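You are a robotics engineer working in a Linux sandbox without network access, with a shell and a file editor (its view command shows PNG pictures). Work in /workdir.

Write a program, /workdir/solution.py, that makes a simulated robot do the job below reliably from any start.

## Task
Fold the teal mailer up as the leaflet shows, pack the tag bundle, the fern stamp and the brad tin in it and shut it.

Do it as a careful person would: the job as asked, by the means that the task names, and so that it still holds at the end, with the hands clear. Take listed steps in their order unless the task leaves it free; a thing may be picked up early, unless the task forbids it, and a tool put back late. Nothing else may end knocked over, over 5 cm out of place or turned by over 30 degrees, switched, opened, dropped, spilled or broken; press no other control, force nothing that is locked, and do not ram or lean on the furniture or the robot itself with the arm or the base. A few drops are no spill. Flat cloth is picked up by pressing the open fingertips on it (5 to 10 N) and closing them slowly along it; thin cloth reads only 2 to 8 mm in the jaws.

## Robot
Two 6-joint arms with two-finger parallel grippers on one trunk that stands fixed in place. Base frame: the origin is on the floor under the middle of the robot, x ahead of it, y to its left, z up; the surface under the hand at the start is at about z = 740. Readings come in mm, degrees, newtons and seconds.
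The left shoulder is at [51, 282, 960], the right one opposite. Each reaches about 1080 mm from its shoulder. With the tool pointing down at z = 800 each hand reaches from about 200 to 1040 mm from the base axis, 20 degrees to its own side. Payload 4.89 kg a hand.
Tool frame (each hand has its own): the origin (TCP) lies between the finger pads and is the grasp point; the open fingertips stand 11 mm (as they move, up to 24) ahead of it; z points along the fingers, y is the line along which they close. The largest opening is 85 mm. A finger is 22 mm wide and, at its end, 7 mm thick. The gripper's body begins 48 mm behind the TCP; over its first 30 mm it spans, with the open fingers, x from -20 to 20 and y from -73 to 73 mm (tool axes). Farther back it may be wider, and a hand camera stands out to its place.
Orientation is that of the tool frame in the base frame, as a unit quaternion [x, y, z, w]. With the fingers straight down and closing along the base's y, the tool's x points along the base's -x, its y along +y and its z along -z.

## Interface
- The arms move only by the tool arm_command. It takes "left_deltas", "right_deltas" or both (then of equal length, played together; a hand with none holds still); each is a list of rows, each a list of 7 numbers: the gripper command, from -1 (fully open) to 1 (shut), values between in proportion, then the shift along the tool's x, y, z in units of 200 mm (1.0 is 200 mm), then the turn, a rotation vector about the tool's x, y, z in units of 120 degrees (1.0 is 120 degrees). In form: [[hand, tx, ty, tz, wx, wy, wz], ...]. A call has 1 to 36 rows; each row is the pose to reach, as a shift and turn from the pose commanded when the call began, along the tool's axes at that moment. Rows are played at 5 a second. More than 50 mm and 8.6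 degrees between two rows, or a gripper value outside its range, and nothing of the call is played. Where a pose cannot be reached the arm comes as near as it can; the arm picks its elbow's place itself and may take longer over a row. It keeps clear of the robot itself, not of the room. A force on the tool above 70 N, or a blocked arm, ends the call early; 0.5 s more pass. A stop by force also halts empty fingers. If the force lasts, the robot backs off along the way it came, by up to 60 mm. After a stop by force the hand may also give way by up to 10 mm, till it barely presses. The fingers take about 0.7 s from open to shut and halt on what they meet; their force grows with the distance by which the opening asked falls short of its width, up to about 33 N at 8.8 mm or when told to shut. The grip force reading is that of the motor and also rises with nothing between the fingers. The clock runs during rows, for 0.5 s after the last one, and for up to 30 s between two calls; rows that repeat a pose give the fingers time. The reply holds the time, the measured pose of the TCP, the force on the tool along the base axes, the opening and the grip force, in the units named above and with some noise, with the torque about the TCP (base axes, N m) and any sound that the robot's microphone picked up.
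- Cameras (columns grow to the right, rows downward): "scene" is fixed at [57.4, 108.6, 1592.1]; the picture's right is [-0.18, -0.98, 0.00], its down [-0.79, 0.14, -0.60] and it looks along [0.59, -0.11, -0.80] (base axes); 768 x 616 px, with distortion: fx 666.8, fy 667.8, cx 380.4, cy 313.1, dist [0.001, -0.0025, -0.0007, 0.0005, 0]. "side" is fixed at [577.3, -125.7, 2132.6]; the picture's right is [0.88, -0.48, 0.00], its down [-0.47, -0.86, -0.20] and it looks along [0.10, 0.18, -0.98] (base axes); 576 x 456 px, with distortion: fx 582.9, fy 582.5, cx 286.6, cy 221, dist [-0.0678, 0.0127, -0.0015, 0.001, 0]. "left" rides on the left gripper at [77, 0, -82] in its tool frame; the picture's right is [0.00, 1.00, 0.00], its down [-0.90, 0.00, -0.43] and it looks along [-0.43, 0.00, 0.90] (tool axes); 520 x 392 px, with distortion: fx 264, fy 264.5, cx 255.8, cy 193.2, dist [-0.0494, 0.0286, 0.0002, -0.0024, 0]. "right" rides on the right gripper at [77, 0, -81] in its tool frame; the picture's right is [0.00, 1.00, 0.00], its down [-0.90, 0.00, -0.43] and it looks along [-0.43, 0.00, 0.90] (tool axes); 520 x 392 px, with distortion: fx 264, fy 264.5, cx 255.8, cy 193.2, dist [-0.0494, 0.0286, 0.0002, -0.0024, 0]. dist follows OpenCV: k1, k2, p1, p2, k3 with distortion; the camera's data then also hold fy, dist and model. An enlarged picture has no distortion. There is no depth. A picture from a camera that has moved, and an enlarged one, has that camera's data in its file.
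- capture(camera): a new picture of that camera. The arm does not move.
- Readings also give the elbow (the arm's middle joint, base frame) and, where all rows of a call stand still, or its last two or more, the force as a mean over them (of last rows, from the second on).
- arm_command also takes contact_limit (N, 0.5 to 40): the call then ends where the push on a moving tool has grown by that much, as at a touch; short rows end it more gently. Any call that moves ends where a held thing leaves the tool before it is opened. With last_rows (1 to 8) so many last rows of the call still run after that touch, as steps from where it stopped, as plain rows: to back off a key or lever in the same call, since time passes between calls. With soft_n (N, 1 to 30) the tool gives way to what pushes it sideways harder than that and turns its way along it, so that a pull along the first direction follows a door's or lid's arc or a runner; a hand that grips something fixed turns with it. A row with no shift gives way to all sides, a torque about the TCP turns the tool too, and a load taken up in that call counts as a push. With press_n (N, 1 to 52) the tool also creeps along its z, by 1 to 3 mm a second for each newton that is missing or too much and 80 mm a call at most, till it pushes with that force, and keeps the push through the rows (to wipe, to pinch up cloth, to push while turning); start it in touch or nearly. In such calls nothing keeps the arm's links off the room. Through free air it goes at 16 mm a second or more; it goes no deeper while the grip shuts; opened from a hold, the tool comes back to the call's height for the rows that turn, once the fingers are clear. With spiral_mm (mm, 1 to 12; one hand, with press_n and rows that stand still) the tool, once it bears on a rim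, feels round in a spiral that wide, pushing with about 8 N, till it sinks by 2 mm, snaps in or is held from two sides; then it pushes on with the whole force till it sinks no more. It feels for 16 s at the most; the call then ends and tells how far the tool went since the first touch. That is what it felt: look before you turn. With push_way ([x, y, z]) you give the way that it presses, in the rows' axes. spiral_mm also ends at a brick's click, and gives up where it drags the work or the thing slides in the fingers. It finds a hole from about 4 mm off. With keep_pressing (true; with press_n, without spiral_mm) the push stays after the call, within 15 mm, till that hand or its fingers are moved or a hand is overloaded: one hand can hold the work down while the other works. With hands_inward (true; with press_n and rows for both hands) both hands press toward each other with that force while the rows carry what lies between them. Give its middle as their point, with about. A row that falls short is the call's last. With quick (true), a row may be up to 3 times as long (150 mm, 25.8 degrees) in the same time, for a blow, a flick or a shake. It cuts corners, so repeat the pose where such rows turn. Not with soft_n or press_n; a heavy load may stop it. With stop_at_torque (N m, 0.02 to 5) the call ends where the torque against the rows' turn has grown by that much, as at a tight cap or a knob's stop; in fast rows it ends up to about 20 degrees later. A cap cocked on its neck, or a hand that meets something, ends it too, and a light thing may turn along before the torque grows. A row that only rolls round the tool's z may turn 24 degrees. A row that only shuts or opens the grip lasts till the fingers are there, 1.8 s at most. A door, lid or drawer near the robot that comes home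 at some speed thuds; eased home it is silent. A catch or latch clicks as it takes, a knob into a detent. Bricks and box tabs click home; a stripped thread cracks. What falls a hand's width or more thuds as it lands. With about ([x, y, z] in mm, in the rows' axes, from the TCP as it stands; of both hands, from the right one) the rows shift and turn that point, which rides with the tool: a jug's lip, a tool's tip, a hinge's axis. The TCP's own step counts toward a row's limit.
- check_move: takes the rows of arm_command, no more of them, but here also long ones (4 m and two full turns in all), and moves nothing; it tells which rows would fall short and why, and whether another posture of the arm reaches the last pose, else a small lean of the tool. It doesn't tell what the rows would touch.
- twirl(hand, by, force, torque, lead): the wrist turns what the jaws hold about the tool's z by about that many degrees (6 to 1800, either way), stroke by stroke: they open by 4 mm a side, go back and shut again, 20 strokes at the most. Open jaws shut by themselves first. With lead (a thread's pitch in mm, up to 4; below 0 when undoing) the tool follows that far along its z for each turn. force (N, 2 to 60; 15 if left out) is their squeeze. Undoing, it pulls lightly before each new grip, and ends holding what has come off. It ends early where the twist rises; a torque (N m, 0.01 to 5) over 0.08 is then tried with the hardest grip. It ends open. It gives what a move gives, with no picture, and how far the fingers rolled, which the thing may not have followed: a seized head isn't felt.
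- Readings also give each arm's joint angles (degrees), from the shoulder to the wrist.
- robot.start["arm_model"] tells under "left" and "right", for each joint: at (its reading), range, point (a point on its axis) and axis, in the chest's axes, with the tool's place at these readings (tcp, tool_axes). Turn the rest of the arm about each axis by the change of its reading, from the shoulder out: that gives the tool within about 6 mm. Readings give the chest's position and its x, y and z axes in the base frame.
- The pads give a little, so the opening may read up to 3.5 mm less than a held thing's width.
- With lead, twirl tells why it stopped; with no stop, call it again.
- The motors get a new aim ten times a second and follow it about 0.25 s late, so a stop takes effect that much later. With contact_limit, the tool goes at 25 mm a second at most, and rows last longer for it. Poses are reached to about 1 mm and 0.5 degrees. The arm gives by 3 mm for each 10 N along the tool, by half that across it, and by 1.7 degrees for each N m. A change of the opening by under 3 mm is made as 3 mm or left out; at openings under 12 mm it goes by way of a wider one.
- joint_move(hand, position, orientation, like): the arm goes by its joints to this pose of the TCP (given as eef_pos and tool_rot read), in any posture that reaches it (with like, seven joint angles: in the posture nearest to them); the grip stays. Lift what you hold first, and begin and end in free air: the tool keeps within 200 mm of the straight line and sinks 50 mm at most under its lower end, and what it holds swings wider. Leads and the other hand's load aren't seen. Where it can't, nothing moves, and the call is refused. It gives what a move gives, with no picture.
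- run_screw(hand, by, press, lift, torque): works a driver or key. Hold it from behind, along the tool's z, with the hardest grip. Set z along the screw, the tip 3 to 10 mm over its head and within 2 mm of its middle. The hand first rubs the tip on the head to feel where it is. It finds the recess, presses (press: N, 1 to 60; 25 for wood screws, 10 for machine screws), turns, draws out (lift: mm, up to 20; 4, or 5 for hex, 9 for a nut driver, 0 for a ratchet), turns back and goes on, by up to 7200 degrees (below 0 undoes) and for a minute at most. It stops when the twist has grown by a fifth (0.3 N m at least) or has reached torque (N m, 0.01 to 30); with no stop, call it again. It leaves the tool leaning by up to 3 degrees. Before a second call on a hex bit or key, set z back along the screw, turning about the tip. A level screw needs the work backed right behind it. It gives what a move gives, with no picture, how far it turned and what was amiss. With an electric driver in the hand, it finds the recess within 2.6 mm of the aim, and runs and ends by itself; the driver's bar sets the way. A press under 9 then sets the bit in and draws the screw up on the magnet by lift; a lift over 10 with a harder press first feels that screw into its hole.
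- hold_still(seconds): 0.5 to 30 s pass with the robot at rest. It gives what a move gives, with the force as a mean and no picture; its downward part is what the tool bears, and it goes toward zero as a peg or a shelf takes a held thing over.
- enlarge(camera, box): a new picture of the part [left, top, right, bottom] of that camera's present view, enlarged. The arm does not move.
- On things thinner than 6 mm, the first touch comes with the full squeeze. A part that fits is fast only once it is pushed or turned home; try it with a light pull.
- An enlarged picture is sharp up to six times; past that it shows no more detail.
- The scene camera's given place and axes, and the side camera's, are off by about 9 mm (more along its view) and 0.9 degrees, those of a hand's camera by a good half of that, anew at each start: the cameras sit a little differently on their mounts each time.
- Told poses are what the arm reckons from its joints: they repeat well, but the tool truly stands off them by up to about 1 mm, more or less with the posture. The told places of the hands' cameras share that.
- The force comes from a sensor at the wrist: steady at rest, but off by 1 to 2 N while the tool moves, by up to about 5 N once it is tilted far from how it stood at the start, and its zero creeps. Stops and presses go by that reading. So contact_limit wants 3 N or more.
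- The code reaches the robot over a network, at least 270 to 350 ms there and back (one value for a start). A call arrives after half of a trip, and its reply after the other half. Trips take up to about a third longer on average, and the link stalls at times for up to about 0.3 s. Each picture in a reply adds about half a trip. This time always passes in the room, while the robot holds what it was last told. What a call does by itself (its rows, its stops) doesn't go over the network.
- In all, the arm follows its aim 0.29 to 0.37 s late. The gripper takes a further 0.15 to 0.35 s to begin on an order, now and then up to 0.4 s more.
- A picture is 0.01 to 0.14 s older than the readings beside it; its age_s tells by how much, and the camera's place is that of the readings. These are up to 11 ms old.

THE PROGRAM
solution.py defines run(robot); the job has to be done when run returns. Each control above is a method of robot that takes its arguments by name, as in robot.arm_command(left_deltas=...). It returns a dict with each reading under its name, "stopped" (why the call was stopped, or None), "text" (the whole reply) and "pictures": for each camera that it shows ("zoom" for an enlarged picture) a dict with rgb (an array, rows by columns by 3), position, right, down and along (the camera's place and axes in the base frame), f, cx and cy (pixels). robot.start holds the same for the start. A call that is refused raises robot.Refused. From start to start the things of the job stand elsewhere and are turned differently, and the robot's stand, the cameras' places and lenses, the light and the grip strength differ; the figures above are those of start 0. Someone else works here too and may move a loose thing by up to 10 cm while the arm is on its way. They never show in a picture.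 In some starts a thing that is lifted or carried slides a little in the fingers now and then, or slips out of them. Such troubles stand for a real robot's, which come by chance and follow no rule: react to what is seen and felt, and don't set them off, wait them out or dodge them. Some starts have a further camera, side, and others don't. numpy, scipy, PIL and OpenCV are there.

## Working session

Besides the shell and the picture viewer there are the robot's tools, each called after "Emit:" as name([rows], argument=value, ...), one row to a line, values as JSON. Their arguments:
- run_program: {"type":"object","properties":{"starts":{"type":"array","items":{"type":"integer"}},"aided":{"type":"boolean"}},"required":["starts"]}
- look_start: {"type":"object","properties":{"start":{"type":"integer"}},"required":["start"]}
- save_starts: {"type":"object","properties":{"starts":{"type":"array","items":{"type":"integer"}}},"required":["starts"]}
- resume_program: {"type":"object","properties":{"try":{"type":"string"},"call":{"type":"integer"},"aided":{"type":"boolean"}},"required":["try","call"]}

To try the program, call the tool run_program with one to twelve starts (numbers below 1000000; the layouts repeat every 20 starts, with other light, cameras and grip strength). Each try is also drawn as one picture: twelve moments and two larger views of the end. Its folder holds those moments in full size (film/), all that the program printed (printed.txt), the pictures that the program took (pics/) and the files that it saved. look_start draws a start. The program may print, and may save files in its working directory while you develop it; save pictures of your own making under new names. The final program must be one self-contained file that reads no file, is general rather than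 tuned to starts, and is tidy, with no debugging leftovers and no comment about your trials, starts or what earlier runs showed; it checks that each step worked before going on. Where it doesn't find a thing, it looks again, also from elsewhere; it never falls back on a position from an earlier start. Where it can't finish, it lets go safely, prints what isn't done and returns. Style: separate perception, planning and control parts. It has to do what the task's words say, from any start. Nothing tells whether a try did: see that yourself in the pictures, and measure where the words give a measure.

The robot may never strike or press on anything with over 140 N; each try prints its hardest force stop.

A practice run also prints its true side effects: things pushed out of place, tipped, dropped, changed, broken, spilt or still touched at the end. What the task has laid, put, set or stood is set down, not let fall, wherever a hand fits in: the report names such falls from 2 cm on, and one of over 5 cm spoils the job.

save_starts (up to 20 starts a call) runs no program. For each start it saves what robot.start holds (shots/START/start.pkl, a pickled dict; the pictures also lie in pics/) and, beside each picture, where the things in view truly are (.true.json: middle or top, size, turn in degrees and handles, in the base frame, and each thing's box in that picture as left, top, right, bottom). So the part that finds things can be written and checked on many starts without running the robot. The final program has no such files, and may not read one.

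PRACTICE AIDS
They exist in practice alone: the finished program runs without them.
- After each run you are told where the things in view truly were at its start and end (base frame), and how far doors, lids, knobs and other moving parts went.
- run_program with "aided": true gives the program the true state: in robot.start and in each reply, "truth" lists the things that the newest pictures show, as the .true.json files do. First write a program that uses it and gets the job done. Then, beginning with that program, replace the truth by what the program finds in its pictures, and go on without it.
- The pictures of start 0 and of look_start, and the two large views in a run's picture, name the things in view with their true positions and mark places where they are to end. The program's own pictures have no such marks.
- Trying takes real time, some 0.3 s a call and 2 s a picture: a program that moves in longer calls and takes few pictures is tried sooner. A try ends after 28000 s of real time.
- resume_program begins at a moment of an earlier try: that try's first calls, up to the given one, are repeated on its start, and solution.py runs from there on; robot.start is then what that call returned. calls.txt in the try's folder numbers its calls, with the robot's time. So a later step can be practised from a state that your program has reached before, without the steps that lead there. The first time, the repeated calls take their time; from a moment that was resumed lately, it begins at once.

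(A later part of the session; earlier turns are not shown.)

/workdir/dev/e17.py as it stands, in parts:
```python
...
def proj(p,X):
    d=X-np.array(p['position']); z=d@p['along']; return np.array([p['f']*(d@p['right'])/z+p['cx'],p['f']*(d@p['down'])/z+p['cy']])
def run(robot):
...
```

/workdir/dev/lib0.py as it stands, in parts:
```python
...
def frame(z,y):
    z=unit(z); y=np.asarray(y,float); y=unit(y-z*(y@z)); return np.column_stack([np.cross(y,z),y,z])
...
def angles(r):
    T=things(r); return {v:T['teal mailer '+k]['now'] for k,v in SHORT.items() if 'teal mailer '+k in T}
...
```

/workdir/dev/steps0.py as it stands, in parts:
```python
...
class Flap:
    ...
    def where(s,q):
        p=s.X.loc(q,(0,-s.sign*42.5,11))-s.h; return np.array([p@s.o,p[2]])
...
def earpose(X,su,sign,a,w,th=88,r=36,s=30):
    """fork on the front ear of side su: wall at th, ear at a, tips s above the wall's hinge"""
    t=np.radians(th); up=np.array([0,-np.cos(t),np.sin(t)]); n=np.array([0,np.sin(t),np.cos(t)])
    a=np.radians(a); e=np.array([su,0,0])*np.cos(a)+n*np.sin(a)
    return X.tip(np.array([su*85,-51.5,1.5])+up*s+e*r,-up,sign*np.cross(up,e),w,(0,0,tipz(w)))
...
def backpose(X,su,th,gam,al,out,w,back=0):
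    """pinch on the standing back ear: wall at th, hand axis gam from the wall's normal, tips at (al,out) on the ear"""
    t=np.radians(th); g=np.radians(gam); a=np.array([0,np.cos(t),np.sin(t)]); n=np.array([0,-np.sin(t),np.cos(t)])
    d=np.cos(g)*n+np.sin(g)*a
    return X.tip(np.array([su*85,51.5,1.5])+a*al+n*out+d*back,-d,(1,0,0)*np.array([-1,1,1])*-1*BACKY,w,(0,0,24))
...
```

View /workdir/tmp/o.png

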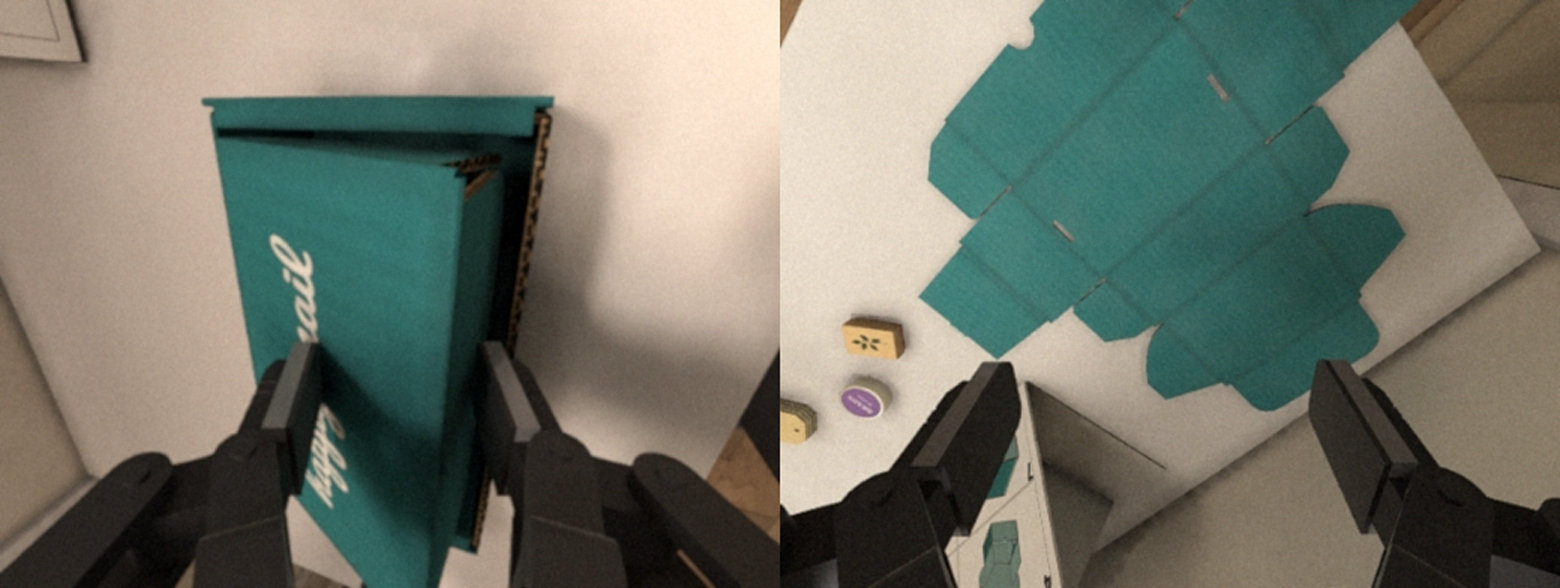

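```bash
mkdir -p /workdir/dev/parts; cd /workdir/dev/parts; cat > p1_geometry.py <<'EOF'
"""Fold a roll-end mailer from its flat blank, pack three things in it and shut it.

Parts: geometry (the mailer, the robot, the room), perception, planning, control, and the job.
Lengths are in mm, angles in degrees, forces in N.

The mailer's frame has its origin under the middle of the base panel, u to the right, v toward the
lid and z up.  A `side` is -1 for the mailer's left and +1 for its right.
"""
import itertools
from dataclasses import dataclass, field, replace

import cv2
import numpy as np
from scipy import ndimage
from scipy.optimize import least_squares
from scipy.spatial.transform import Rotation

# ======================================================================================
# Geometry
# ======================================================================================

TABLE_Z = 740.0
HANDS = ("left", "right")
SIDES = (-1, 1)
U, V, UP = np.eye(3)


class Trouble(Exception):
    """A step did not go as planned."""


def other(hand):
    return "left" if hand == "right" else "right"


def unit(vector):
    return np.asarray(vector, float) / np.linalg.norm(vector)


def sin(degrees):
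    return np.sin(np.radians(degrees))


def cos(degrees):
    return np.cos(np.radians(degrees))


def wrap(degrees):
    return (degrees + 180.0) % 360.0 - 180.0


def heading(degrees):
    return np.array([cos(degrees), sin(degrees), 0.0])


def turn(axis, degrees):
    """Rotation matrix about a unit axis."""
    x, y, z = axis
    cross = np.array([[0.0, -z, y], [z, 0.0, -x], [-y, x, 0.0]])
    return np.eye(3) + sin(degrees) * cross + (1 - cos(degrees)) * cross @ cross


def leaning(toward, degrees):
    """The upright direction, tipped toward a level direction."""
    return UP * cos(degrees) + np.asarray(toward, float) * sin(degrees)


def outside_by(points, outline):
    """How far 2-D points lie outside a convex outline (below 0 inside)."""
    outline = np.asarray(outline, float)
    along = np.roll(outline, -1, axis=0) - outline
    offset = points[..., None, :] - outline
    share = np.clip((offset * along).sum(-1) / (along * along).sum(-1), 0, 1)
    distance = np.linalg.norm(offset - share[..., None] * along, axis=-1).min(-1)
    hand = offset[..., 0] * along[:, 1] - offset[..., 1] * along[:, 0]
    return np.where((hand > 0).all(-1) | (hand < 0).all(-1), -distance, distance)


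def rectangle(left, near, right, far):
    return [(left, near), (right, near), (right, far), (left, far)]


@dataclass(frozen=True)
class Place:
    """A frame that lies on the table."""
    x: float
    y: float
    yaw: float

    @property
    def axes(self):
        return turn(UP, self.yaw)

    @property
    def origin(self):
        return np.array([self.x, self.y, TABLE_Z])

    def point(self, local):
        return self.origin + np.asarray(local, float) @ self.axes.T

    def vector(self, local):
        return np.asarray(local, float) @ self.axes.T

    def local(self, point):
        return (np.asarray(point, float) - self.origin) @ self.axes

    def shifted(self, dx, dy, dyaw):
        return replace(self, x=self.x + dx, y=self.y + dy, yaw=self.yaw + dyaw)

    def distance(self, place):
        """How far apart two places are, a degree counting as two millimetres."""
        return np.hypot(self.x - place.x, self.y - place.y) + 2 * abs(wrap(self.yaw - place.yaw))


# ---- the mailer ----------------------------------------------------------------------

CARD = 3.0
HALF_DEPTH = 51.5
WALL = 67.0
LID = 99.8
EAR_HINGE = 85.0
EAR = 47.0
SIDE_HINGE = 88.2
WALL_TOP = 6.9
INNER_WALL = 65.3
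WING_HINGE = 77.0
LID_HINGE = np.array([0.0, HALF_DEPTH, WALL + CARD / 2])


@dataclass(frozen=True)
class Panel:
    """A stiff part of the blank: the panel it hangs on, its hinge and its outline, all as laid flat."""
    parent: object
    hinge: tuple
    outward: tuple
    outline: list


def blank_panels():
    def mirrored(outline, su, sv=1):
        return [(su * u, sv * v) for u, v in outline]

    tuck = [(71.5, 218.3), (71.5, 256), (65, 271.5), (49.5, 278)]
    ear = [(85, 55.2), (131.5, 55.2), (131.5, 101), (108, 115.5), (85, 116)]
    wing = [(77, 122), (85, 122), (112, 138), (134, 164), (134, 191), (77, 211)]
    inner = [(162.1, -48.9), (227.4, -46), (227.4, 46), (162.1, 48.9)]
    panels = {
        "base": Panel(None, (0, 0), (0, 1), rectangle(-88.2, -51.5, 88.2, 51.5)),
        "front": Panel("base", (0, -51.5), (0, -1), rectangle(-85, -118.4, 85, -51.5)),
        "back": Panel("base", (0, 51.5), (0, 1), rectangle(-85, 51.5, 85, 118.5)),
        "lid": Panel("back", (0, 118.5), (0, 1), rectangle(-77, 118.5, 77, 218.3)),
        "tuck": Panel("lid", (0, 218.3), (0, 1), tuck + mirrored(tuck[::-1], -1)),
    }
    for s in SIDES:
        out = (s, 0)
        panels["front ear", s] = Panel("front", (s * 85, 0), out, mirrored(ear, s, -1))
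        panels["back ear", s] = Panel("back", (s * 85, 0), out, mirrored(ear, s))
        panels["wing", s] = Panel("lid", (s * 77, 0), out, mirrored(wing, s))
        panels["outer", s] = Panel("base", (s * 88.2, 0), out, mirrored(rectangle(88.2, -52.9, 155.2, 52.9), s))
        panels["top", s] = Panel(("outer", s), (s * 155.2, 0), out, mirrored(rectangle(155.2, -50, 162.1, 50), s))
        panels["inner", s] = Panel(("top", s), (s * 162.1, 0), out, mirrored(inner, s))
    return panels


PANELS = blank_panels()
OUTLINES = {name: np.column_stack([p.outline, np.zeros(len(p.outline))]) for name, p in PANELS.items()}


@dataclass(frozen=True)
class Mailer(Place):
    """Where the mailer lies and how far its hinges are folded (0 where not named)."""
    angles: dict = field(default_factory=dict)

    def angle(self, name):
        return self.angles.get(name, 0.0)

    def folded(self, angles):
        return replace(self, angles={**self.angles, **angles})

    def frames(self):
        """For each panel the rotation and shift that take its flat mid-plane to the base frame."""
        frames = {}
        for name, panel in PANELS.items():
            rotation, shift = frames.get(panel.parent) or (self.axes, self.origin + UP * CARD / 2)
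            if self.angle(name):
                fold = turn((panel.outward[1], -panel.outward[0], 0.0), self.angle(name))
                hinge = np.array([*panel.hinge, 0.0])
                rotation, shift = rotation @ fold, shift + rotation @ (hinge - fold @ hinge)
            frames[name] = rotation, shift
        return frames

    def corners(self):
        return {name: OUTLINES[name] @ rotation.T + shift for name, (rotation, shift) in self.frames().items()}


# ---- the robot -----------------------------------------------------------------------

OPEN = 85.0
SHOULDER = np.array([60.0, -420.0, 960.0])
UPPER_ARM, FOREARM, WRIST_OFFSET, WRIST_DROP, TOOL_LENGTH = 425.0, 392.0, 134.0, 100.0, 242.0
JOINT_LOW = np.array([-170.0, -95, 2, -66, 0, -175])
JOINT_HIGH = np.array([170.0, 112, 164, 273, 170, 175])
MIRROR = np.array([1.0, -1.0, 1.0])
HAND_CAMERA = np.array([77.0, 0.0, -82.0])


def finger_reach(opening):
    """How far the fingertips stand ahead of the TCP."""
    return 24.0 - (57.2 - np.sqrt(57.2 ** 2 - ((opening - 10.0) / 2) ** 2)) * 13 / 14


@dataclass(frozen=True, eq=False)
class Pose:
    """A tool pose in the base frame, with the opening of the fingers."""
    position: np.ndarray
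    axes: np.ndarray
    opening: float

    def moved(self, shift):
        return replace(self, position=self.position + shift)

    def drawn_back(self, distance):
        return self.moved(-distance * self.axes[:, 2])

    def opened(self, opening):
        return replace(self, opening=opening)

    def tips(self):
        return self.position + self.axes[:, 2] * finger_reach(self.opening)

    def toward(self, goal, share):
        spin = Rotation.from_matrix(self.axes.T @ goal.axes).as_rotvec()
        return Pose(self.position + (goal.position - self.position) * share,
                    self.axes @ Rotation.from_rotvec(spin * share).as_matrix(), goal.opening)

    def angle_to(self, goal):
        return np.degrees(np.arccos(np.clip((np.trace(self.axes.T @ goal.axes) - 1) / 2, -1, 1)))


def tool_at(place, tips, back, across, opening, flip=1, finger=0):
    """The pose whose fingertips lie at `tips`, given like the directions in the frame `place`.

    The hand stands off along `back` and closes along `across`; flip = -1 turns it half round.
    With finger = +1 or -1 the pad on that side of `across` is put there, not the middle of the two.
    """
    z = -unit(back)
    y = unit(across - z * (z @ across))
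    position = np.asarray(tips, float) - finger * opening / 2 * y - finger_reach(opening) * z
    y = y * flip
    x = np.array([y[1] * z[2] - y[2] * z[1], y[2] * z[0] - y[0] * z[2], y[0] * z[1] - y[1] * z[0]])
    return Pose(place.point(position), place.axes @ np.column_stack([x, y, z]), opening)


def dot(a, b):
    return (a * b).sum(-1)


def arm_plane(swing):
    """The level directions along and across the plane that the arm bends in."""
    zero = np.zeros_like(swing)
    return np.stack([cos(swing), sin(swing), zero], -1), np.stack([-sin(swing), cos(swing), zero], -1)


def inverse_kinematics(hand, poses):
    """Joint angles with the elbow up, one row a pose; NaN where it is out of reach."""
    mirror = MIRROR if hand == "left" else np.ones(3)
    position = np.array([p.position for p in poses]) * mirror
    x, z = (np.array([p.axes[:, k] for p in poses]) * mirror for k in (0, 2))
    wrist = position - TOOL_LENGTH * z - SHOULDER
    with np.errstate(invalid="ignore"):
        swing = np.degrees(np.arctan2(wrist[:, 1], wrist[:, 0])
                           - np.arcsin(WRIST_OFFSET / np.hypot(wrist[:, 0], wrist[:, 1])))
        along, across = arm_plane(swing)
        pitch = np.arctan2(-dot(z, along), -z[:, 2])
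        drop = along * np.cos(pitch)[:, None] - UP * np.sin(pitch)[:, None]
        out, up = dot(wrist - WRIST_DROP * drop, along), (wrist - WRIST_DROP * drop)[:, 2]
        elbow = np.arccos((out ** 2 + up ** 2 - UPPER_ARM ** 2 - FOREARM ** 2) / (2 * UPPER_ARM * FOREARM))
        lift = np.arctan2(out, up) - np.arctan2(FOREARM * np.sin(elbow), UPPER_ARM + FOREARM * np.cos(elbow))
        tilt = np.arccos(np.clip(dot(z, across), -1, 1))
    roll = np.arctan2(dot(np.cross(-drop, x), z), dot(-drop, x))
    return np.column_stack([swing, np.degrees(np.column_stack([lift, elbow, lift + elbow - pitch, tilt, roll]))])


def forward_kinematics(hand, joints):
    """Tool positions and axes, and balls (x, y, z, radius) that cover the arm, one set a row of joints."""
    along, across = arm_plane(joints[:, 0])
    lift, bend, wrist_bend, tilt, roll = (joints[:, k, None] for k in range(1, 6))
    elbow = SHOULDER + UPPER_ARM * (sin(lift) * along + cos(lift) * UP)
    wrist1 = elbow + FOREARM * (sin(lift + bend) * along + cos(lift + bend) * UP)
    pitch = lift + bend - wrist_bend
    drop = along * cos(pitch) - UP * sin(pitch)
    z = across * cos(tilt) - (UP * cos(pitch) + along * sin(pitch)) * sin(tilt)
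    x = -drop * cos(roll) - np.cross(z, drop) * sin(roll)
    wrist2 = wrist1 + WRIST_OFFSET * across
    wrist3 = wrist2 + WRIST_DROP * drop
    links = [(SHOULDER + 138 * across, elbow + 138 * across, 58, 6), (elbow + 150 * across, elbow, 58, 3),
             (elbow + 7 * across, wrist1 + 7 * across, 42, 8), (wrist1 - 15 * across, wrist2, 42, 4),
             (wrist2 - 20 * drop, wrist3, 42, 4), (wrist3 - 20 * z, wrist3 + 100 * z, 42, 4)]
    mirror = MIRROR if hand == "left" else np.ones(3)
    centres = np.concatenate([np.linspace(a, b, n, axis=1) for a, b, _, n in links], 1) * mirror
    radii = np.broadcast_to(np.concatenate([np.full(n, r) for _, _, r, n in links]), centres.shape[:2])
    x, z = x * mirror, z * mirror
    return (wrist3 * mirror + TOOL_LENGTH * z, np.stack([x, np.cross(z, x), z], -1),
            np.concatenate([centres, radii[..., None]], -1))


FINGER_BALLS = 12


def hand_balls(opening):
    """Balls in the tool frame that cover the hand; the last FINGER_BALLS cover the fingers and their links."""
    tip, half, spread = finger_reach(opening), opening / 2, opening / OPEN
    balls = [(0, 0, -120, 40), (78, 0, -97, 25), (52, 0, -114, 13), (-38, 0, -104, 20)]
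    for s in SIDES:
        balls += [(0, s * (half + 4), tip - 9, 10), (0, s * (half + 6), tip - 26, 12),
                  (0, s * (half + 17), tip - 48, 15), (0, s * (38 + 20 * spread), -45 - 10 * spread, 16),
                  (0, s * (48 + 9 * spread), -65 - 12 * spread, 17), (0, s * 20, -75, 24)]
    return np.array(balls, float)


def body_balls(hand, joints, openings):
    """Balls that cover arm and hand, one set a row of joints."""
    position, axes, arm = forward_kinematics(hand, joints)
    shapes = {opening: hand_balls(opening) for opening in set(openings)}
    balls = np.array([shapes[opening] for opening in openings])
    balls[..., :3] = balls[..., :3] @ axes.transpose(0, 2, 1) + position[:, None]
    return np.concatenate([arm, balls], 1)


EOF
cat > p2_perception.py <<'EOF'
# ======================================================================================
# Perception
# ======================================================================================

class View:
    """An undistorted picture, what is teal in it, and where the robot may hide something."""

    def __init__(self, camera, picture, robot_balls, mounts):
        self.camera = camera
        self.focal = np.array([picture["f"], picture.get("fy", picture["f"])], float)
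        self.middle = np.array([picture["cx"], picture["cy"]], float)
        lens = np.array([[self.focal[0], 0, self.middle[0]], [0, self.focal[1], self.middle[1]], [0, 0, 1]])
        self.height, self.width = picture["rgb"].shape[:2]
        maps = cv2.initUndistortRectifyMap(lens, np.array(picture.get("dist", np.zeros(5)), float), None, lens,
                                           (self.width, self.height), cv2.CV_32FC1)
        self.rgb = cv2.remap(np.ascontiguousarray(picture["rgb"]), *maps, cv2.INTER_LINEAR,
                             borderMode=cv2.BORDER_REPLICATE).astype(np.float32)
        self.told_position = np.array(picture["position"], float)
        self.told_axes = np.array([picture["right"], picture["down"], picture["along"]], float)
        self.mount(mounts.get(camera, np.zeros(6)))
        red, green, blue = cv2.split(cv2.GaussianBlur(self.rgb, (0, 0), 0.8))
        self.greenness = green - red
        self.teal = (green > 1.3 * red + 4) & (blue < 1.15 * green) & (blue > 0.65 * green)
        self.hidden = self.cover(robot_balls) & ~self.teal

    def mount(self, error):
        """Correct the camera's told place by a turn and a shift in its own frame."""
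        self.axes = Rotation.from_rotvec(np.radians(error[:3])).as_matrix() @ self.told_axes
        self.position = self.told_position + error[3:] @ self.told_axes

    def project(self, points):
        seen = (points - self.position) @ self.axes.T
        return seen[..., :2] / np.maximum(seen[..., 2:], 5.0) * self.focal + self.middle

    def back_project(self, pixels, z):
        """The points at height z that pixels show."""
        flat = (np.asarray(pixels, float) - self.middle) / self.focal
        rays = np.concatenate([flat, np.ones_like(flat[..., :1])], -1) @ self.axes
        return self.position + rays * (z - self.position[2]) / np.minimum(rays[..., 2:], -1e-3)

    def shows(self, pixels, border=0):
        return ((pixels >= border) & (pixels <= np.array([self.width, self.height]) - 1 - border)).all(-1)

    def sample(self, image, pixels, order=0):
        return ndimage.map_coordinates(image, [pixels[..., 1], pixels[..., 0]], order=order, mode="nearest")

    def fill(self, polygons):
        mask = np.zeros((self.height, self.width), np.uint8)
        for polygon in polygons:
            corners = np.clip(self.project(polygon), -2e4, 2e4) * 16
            cv2.fillConvexPoly(mask, cv2.convexHull(corners.astype(np.int32)), 1, shift=4)
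        return mask > 0

    def cover(self, balls):
        """The part of the picture that balls cover, with a margin."""
        ring = np.array([heading(a)[:2] for a in range(0, 360, 30)])
        discs = []
        for *centre, radius in balls:
            sight = centre - self.position
            if sight @ self.axes[2] > 0.5 * radius and np.linalg.norm(sight) > 1.5 * radius:
                right = unit(np.cross(self.axes[1], sight))
                discs.append(centre + (1.15 * radius + 2) * ring @ np.array([right, np.cross(unit(sight), right)]))
        return self.fill(discs)

    def top_view(self, image, grid):
        """An image of this view resampled at a grid of points, and where the view shows them."""
        pixels = self.project(grid).astype(np.float32)
        resampled = cv2.remap(image, pixels[..., 0], pixels[..., 1], cv2.INTER_LINEAR)
        return resampled, self.shows(pixels, 2) & ~self.sample(self.hidden, pixels)


def level_grid(place, half_size, step, height):
    """A square grid about a place; columns run along its x and rows along its y."""
    ticks = np.arange(-half_size, half_size + step / 2, step)
    x, y = np.meshgrid(ticks, ticks)
    return place.point(np.stack([x, y, np.full_like(x, height, dtype=float)], -1))


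# ---- the mailer ----------------------------------------------------------------------

def edge_samples(outline, spacing=6.0):
    """Points along an outline, and its direction there."""
    points, directions = [], []
    for a, b in zip(outline, np.roll(outline, -1, axis=0)):
        count = int(np.linalg.norm(b - a) / spacing)
        points += [a + (b - a) * (k + 0.5) / count for k in range(count)]
        directions += [unit(b - a)] * count
    return np.array(points), np.array(directions)


def area_samples(outline, spacing=22.0):
    low, high = outline.min(0), outline.max(0)
    counts = np.round((high - low)[:2] / spacing).astype(int)
    points = [low + (high - low) * ((i + 0.5) / counts[0], (j + 0.5) / counts[1], 0)
              for i in range(counts[0]) for j in range(counts[1])]
    points = np.reshape(points, (-1, 3))
    return points[outside_by(points[:, :2], outline[:, :2]) < 0]


EDGE_SAMPLES = {name: edge_samples(outline) for name, outline in OUTLINES.items()}
AREA_SAMPLES = {name: area_samples(outline) for name, outline in OUTLINES.items()}


def near_faces(view, frames):
    """For each panel the offset from its mid-plane to the face that the camera sees."""
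    return {name: UP * CARD / 2 * np.sign((view.position - shift) @ rotation[:, 2])
            for name, (rotation, shift) in frames.items()}


def silhouette(view, frames):
    faces = near_faces(view, frames)
    return view.fill((OUTLINES[name] + faces[name]) @ rotation.T + shift
                     for name, (rotation, shift) in frames.items())


def overlap(views, mailer):
    """How well the model's silhouette agrees with the teal around it: 1 if wholly, 0 if not at all."""
    frames = mailer.frames()
    both = either = 0
    for view in views:
        model = silhouette(view, frames)
        around = cv2.dilate(model.view(np.uint8), np.ones((15, 15), np.uint8)) > 0
        both += (model & view.teal).sum()
        either += ((model | view.teal) & around & ~view.hidden).sum()
    return both / max(either, 1)


def search_mailer(views, mailer, half_size, half_turn):
    """The place within a window at which most of the model falls on teal."""
    shape = mailer.local(np.vstack([AREA_SAMPLES[name] @ rotation.T + shift
                                    for name, (rotation, shift) in mailer.frames().items()]))
    shape = shape[::max(1, len(shape) // 120)]
    evidence = [np.where(view.teal, 1.0, np.where(view.hidden, 0.0, -1.0)).astype(np.float32) for view in views]
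    for step, turn_step in ((16.0, 6.0), (4.0, 1.5)):
        centres = level_grid(Place(mailer.x, mailer.y, 0), half_size, step, 0).reshape(-1, 3)
        best = -np.inf
        for yaw in mailer.yaw + np.arange(-half_turn, half_turn + 0.1, turn_step):
            points = centres[:, None] + shape @ turn(UP, yaw).T
            score = 0
            for view, image in zip(views, evidence):
                pixels = view.project(points).astype(np.float32)
                score = score + cv2.remap(image, pixels[..., 0], pixels[..., 1], cv2.INTER_LINEAR).sum(1)
            if score.max() > best:
                best, found = score.max(), (*centres[score.argmax(), :2], wrap(yaw))
        mailer = replace(mailer, x=found[0], y=found[1], yaw=found[2])
        half_size, half_turn = 1.5 * step, turn_step
    return mailer


def match_edges(view, mailer, reach):
    """Pair points on the model's silhouette with the nearest teal boundary within `reach` pixels."""
    frames = mailer.frames()
    faces = near_faces(view, frames)
    mask = silhouette(view, frames)
    offsets = np.arange(-reach - 3.0, reach + 3.1, 0.5)
    matches = []
    for name, (rotation, shift) in frames.items():
        local, directions = EDGE_SAMPLES[name]
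        local = local + faces[name]
        pixels = view.project(local @ rotation.T + shift)
        tangents = view.project((local + directions) @ rotation.T + shift) - pixels
        normals = tangents[:, ::-1] * (1, -1) / np.maximum(np.linalg.norm(tangents, axis=1), 1e-6)[:, None]
        ahead, behind = (np.array([view.sample(mask, pixels + s * k * normals) for k in (2, 3, 5)]) for s in SIDES[::-1])
        normals = np.where(ahead[0, :, None], -normals, normals)
        on_rim = (ahead[:2].all(0) & ~behind.any(0)) | (behind[:2].all(0) & ~ahead.any(0))
        lines = pixels[:, None] + offsets[:, None] * normals[:, None]
        profile = view.sample(view.greenness, lines, order=1)
        teal = view.sample(view.teal, lines)
        drop = (profile[:, :-12] - profile[:, 12:]) * (teal[:, :-12] & ~teal[:, 12:])
        slope = (profile[:, 4:-8] - profile[:, 8:-4]) * (drop > 10) * np.exp(-(offsets[6:-6] / (2 * reach)) ** 2)
        window = slope.argmax(1)[:, None] + np.arange(13)
        step = np.take_along_axis(profile, window, 1)
        share = np.clip((step - step[:, -1:]) / np.maximum(step[:, :1] - step[:, -1:], 1), 0, 1)
        found = offsets[window[:, 0]] + 0.5 * (share.sum(1) - 0.5)
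        unseen = np.take_along_axis(view.sample(view.hidden, lines), window, 1).any(1)
        good = on_rim & (slope.max(1) > 3) & ~unseen & view.shows(pixels + found[:, None] * normals, 4)
        if good.any():
            matches.append((name, local[good], normals[good], dot(pixels, normals)[good] + found[good]))
    return matches


def fit_mailer(views, mailer, hinges=(), mounts=None, cameras=(), reaches=(10, 5, 3)):
    """Fit the model's silhouette to the pictures.

    The mailer's place is free, and so are the given hinges and the mounts of the given cameras.
    Returns the mailer and the count of edge points that agree with it.
    """
    mount_spread = np.array([0.6, 0.6, 0.6, 6.0, 6.0, 6.0])
    first = 3 + len(hinges)
    values = np.concatenate([[mailer.x, mailer.y, mailer.yaw], [mailer.angle(name) for name in hinges],
                             *(mounts.get(camera, np.zeros(6)) for camera in cameras)])
    prior = np.concatenate([values[:first], np.zeros(6 * len(cameras))])
    spread = np.concatenate([[20.0, 20.0, 10.0], np.full(len(hinges), 5.0), np.tile(mount_spread, len(cameras))])

    def model(values):
        for camera, error in zip(cameras, values[first:].reshape(-1, 6)):
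            mounts[camera] = error.copy()
        for view in views:
            if view.camera in cameras:
                view.mount(mounts[view.camera])
        return Mailer(*values[:3], {**mailer.angles, **dict(zip(hinges, values[3:first]))})

    def misfit(values, matches):
        frames = model(values).frames()
        parts = [dot(view.project(local @ frames[name][0].T + frames[name][1]), normals) - found
                 for view, found_here in zip(views, matches) for name, local, normals, found in found_here]
        return np.concatenate(parts + [(values - prior) / spread])

    for reach in reaches:
        mailer = model(values)
        matches = [match_edges(view, mailer, reach) for view in views]
        values = least_squares(misfit, values, args=(matches,), loss="cauchy", f_scale=reach / 4,
                               x_scale=spread, max_nfev=10).x
    agreeing = (np.abs(misfit(values, matches)[:-len(values)]) < 1.0).sum()
    return model(values), agreeing


EOF
cat > ../load.py <<'EOF'
import glob,pickle,json,time,sys,os
for f in sorted(glob.glob('/workdir/dev/parts/p*.py')): exec(compile(open(f).read(),f,'exec'))
np.set_printoptions(precision=2,suppress=True,linewidth=200)
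def start(n): return pickle.load(open(f'/workdir/shots/{n}/start.pkl','rb'))
def truth(n):
    T={}
    for c in ('left','right','side','scene'):
        f=f'/workdir/shots/{n}/pics/000_{c}.true.json'
        if os.path.exists(f): T.update({x['name']:x for x in json.load(open(f))['things']})
    return T
def balls_of(r):
    return np.vstack([body_balls(h,np.delete(np.array([r[h+'_joint angles']],float),2,1),[min(85,r[h+'_opening'])])[0] for h in HANDS])
def truemailer(T):
    A=[];B=[]
    ref={'teal mailer':(0,0),'teal mailer front wall':(0,-51.5),'teal mailer back wall':(0,51.5),'teal mailer left outer wall':(-88.2,0),'teal mailer right outer wall':(88.2,0)}
    flat=all(abs(t.get('now',0))<1 for t in T.values())
    if flat: ref.update({'teal mailer lid':(0,118.5),'teal mailer tuck flap':(0,218.3),'teal mailer left inner wall':(-162.1,0),'teal mailer right inner wall':(162.1,0),'teal mailer left wall top':(-155.2,0),'teal mailer right wall top':(155.2,0)})
    for k,p in ref.items():
        if k in T: A.append(p); B.append(T[k].get('pivot',T[k]['centre'])[:2])
    A=np.array(A,float);B=np.array(B,float)
    ax=[np.degrees(np.arctan2(T[k]['axis'][1],T[k]['axis'][0]))+d for k,d in (('teal mailer back wall',0),('teal mailer front wall',180),('teal mailer left outer wall',-90),('teal mailer right outer wall',90)) if k in T]
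    if 'teal mailer' in T: ax.append(T['teal mailer']['yaw'])
    yaw=ax[0]+np.mean([wrap(a-ax[0]) for a in ax])
    if len(A)>3:
        a=A-A.mean(0);b=B-B.mean(0); y2=np.degrees(np.arctan2((a[:,0]*b[:,1]-a[:,1]*b[:,0]).sum(),(a*b).sum())); yaw+=wrap(y2-yaw)*(0.9 if flat else 0.6)
    c=(B-A@turn(UP,yaw)[:2,:2].T).mean(0)
    N={'front wall':'front','back wall':'back','lid':'lid','tuck flap':'tuck'}
    for s,n in ((-1,'left'),(1,'right')): N.update({n+' front ear':('front ear',s),n+' back ear':('back ear',s),n+' lid wing':('wing',s),n+' outer wall':('outer',s),n+' wall top':('top',s),n+' inner wall':('inner',s)})
    return Mailer(c[0],c[1],yaw,{v:T['teal mailer '+k]['now'] for k,v in N.items() if 'teal mailer '+k in T})
def overlay(view,mailer,scale=2,matches=None):
    im=cv2.resize(np.clip(view.rgb*np.where(view.hidden,.6,1)[...,None]+view.hidden[...,None]*np.array([50,0,0]),0,255).astype(np.uint8),None,fx=scale,fy=scale,interpolation=cv2.INTER_CUBIC)
    fr=mailer.frames(); fc=near_faces(view,fr)
    for n,(R,s) in fr.items():
        p=(np.clip(view.project((OUTLINES[n]+fc[n])@R.T+s),-1e4,1e4)+.5)*scale-.5
        cv2.polylines(im,[(p*16).astype(np.int32)],True,(255,255,0),1,cv2.LINE_AA,4)
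    for n,l,nr,f in matches or []:
        p=view.project(l@fr[n][0].T+fr[n][1]); p=p+(f-dot(p,nr))[:,None]*nr
        for q in (p+.5)*scale-.5: cv2.circle(im,(int(q[0]*16),int(q[1]*16)),20,(255,0,0),-1,cv2.LINE_AA,4)
    return im
def show(ims,name='o',cols=2):
    h=max(i.shape[0] for i in ims); w=max(i.shape[1] for i in ims)
    ims=[cv2.copyMakeBorder(i,0,h-i.shape[0],0,w-i.shape[1],cv2.BORDER_CONSTANT) for i in ims]
    while len(ims)%cols: ims.append(ims[0]*0)
    cv2.imwrite(f'/workdir/tmp/{name}.png',np.vstack([np.hstack(ims[i:i+cols]) for i in range(0,len(ims),cols)])[...,::-1])
EOF
cat > /workdir/tmp/t4.py <<'EOF'
exec(open('/workdir/dev/load.py').read())
for n in range(20):
    s=start(n); M=truemailer(truth(n)); B=balls_of(s); mounts={}
    if n<2:
        for h in HANDS:
            p=Pose(np.array(s[h+'_eef_pos']),Rotation.from_quat(s[h+'_tool_rot']).as_matrix(),85); q=inverse_kinematics(h,[p]); print(q,s[h+'_joint angles'],forward_kinematics(h,q)[0]-p.position,np.abs(forward_kinematics(h,q)[1]-p.axes).max())
    vs=[View(c,s['pictures'][c],B,mounts) for c in ('scene','left','right','side')]
    t=time.time(); m=search_mailer(vs[:1],Mailer(550,0,0),560,180); t1=time.time()-t
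    m2,k=fit_mailer(vs,m,mounts=mounts,cameras=('scene','left','right','side'),reaches=(16,10,5,3))
    print(n,M.local(m.origin)[:2],round(wrap(m.yaw-M.yaw),1),'fit',M.local(m2.origin)[:2],round(wrap(m2.yaw-M.yaw),2),k,round(overlap(vs,m2),3),round(t1,1),round(time.time()-t,1))
    if n==0: show([overlay(v,m2,1.5,match_edges(v,m2,3)) for v in vs[:2]])
EOF
cd /workdir/tmp; python3 t4.py
```

```text
[[  3.64   6.57 107.43 114.    90.     3.64]] [3.6, 6.5, 0.0, 107.5, 114.0, 90.0, 3.6] [[ 0. -0.  0.]] 6.110881701342914e-17
[[ 11.15  21.77  83.5  105.25  90.11  11.03]] [11.1, 21.8, 0.0, 83.5, 105.3, 90.1, 11.0] [[-0.  0. -0.]] 2.220446049250313e-16
0 [0.81 7.39] -0.1 fit [-0.98 -5.35] 0.32 632 0.971 3.3 3.8
[[-6.96 10.63 88.13 98.76 90.   -6.96]] [-7.0, 10.6, 0.0, 88.1, 98.8, 90.0, -7.0] [[0. 0. 0.]] 2.5362094727032373e-16
[[  2.77  21.19  83.45 104.64  89.89   2.88]] [2.8, 21.2, 0.0, 83.5, 104.7, 89.9, 2.8] [[0. 0. 0.]] 2.220446049250313e-16
1 [-12.84 -19.92] 0.0 fit [ 2.15 -3.42] -0.04 618 0.952 3.3 3.8
2 [ 1.08 -6.04] 1.3 fit [ 3.12 -4.27] -0.05 766 0.96 3.2 3.6
3 [-17.89   9.65] 0.6 fit [-2.42 -7.05] 0.03 801 0.952 3.0 3.5
4 [ 32.72 -14.97] 0.5 fit [ 5.78 -7.35] 0.17 602 0.899 2.8 3.3
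5 [ 6.47 13.7 ] -2.2 fit [ 0.62 -4.73] 0.2 707 0.951 3.0 3.4
6 [-42.11 -86.58] -0.2 fit [-30.59 -54.31] 0.15 202 0.646 2.9 3.3
7 [-9.23  4.56] 0.2 fit [-2.91 -2.28] 0.26 661 0.969 2.8 3.3
8 [ 12.14 -22.75] 0.3 fit [ 1.45 -0.02] 0.2 745 0.959 2.8 3.2
9 [  5.42 -19.86] 0.1 fit [ 3.15 -3.85] -0.11 766 0.953 2.8 3.3
10 [-11.99 -11.08] -0.6 fit [-0.6 -2.6] -0.47 729 0.964 2.9 3.3
11 [ 10.67 -22.16] -1.5 fit [ 2.12 -4.21] -0.28 718 0.964 2.9 3.3
12 [-0.38 -8.9 ] 0.2 fit [-3.02 -6.66] 0.43 715 0.952 2.8 3.2
13 [-11.22   3.32] -0.1 fit [-3.64 -1.42] 0.16 809 0.955 2.8 3.2
14 [-34.3   -2.48] -0.1 fit [ 1.16 -8.06] 0.66 545 0.935 2.8 3.2
15 [ 3.79 26.2 ] -0.5 fit [ 0.65 -0.94] 0.25 812 0.957 2.9 3.4
16 [27.76 -1.76] 1.5 fit [ 10.08 -13.6 ] 0.11 850 0.959 2.9 3.4
17 [-10.61 -22.55] -0.3 fit [0.59 0.72] 0.06 754 0.952 2.9 3.4
18 [-5.28  0.57] 1.3 fit [-3.17 -2.37] 0.08 620 0.956 2.9 3.3
19 [ 18.24 -25.67] 0.1 fit [-2.18 -0.38] 0.3 732 0.958 3.0 3.5
```

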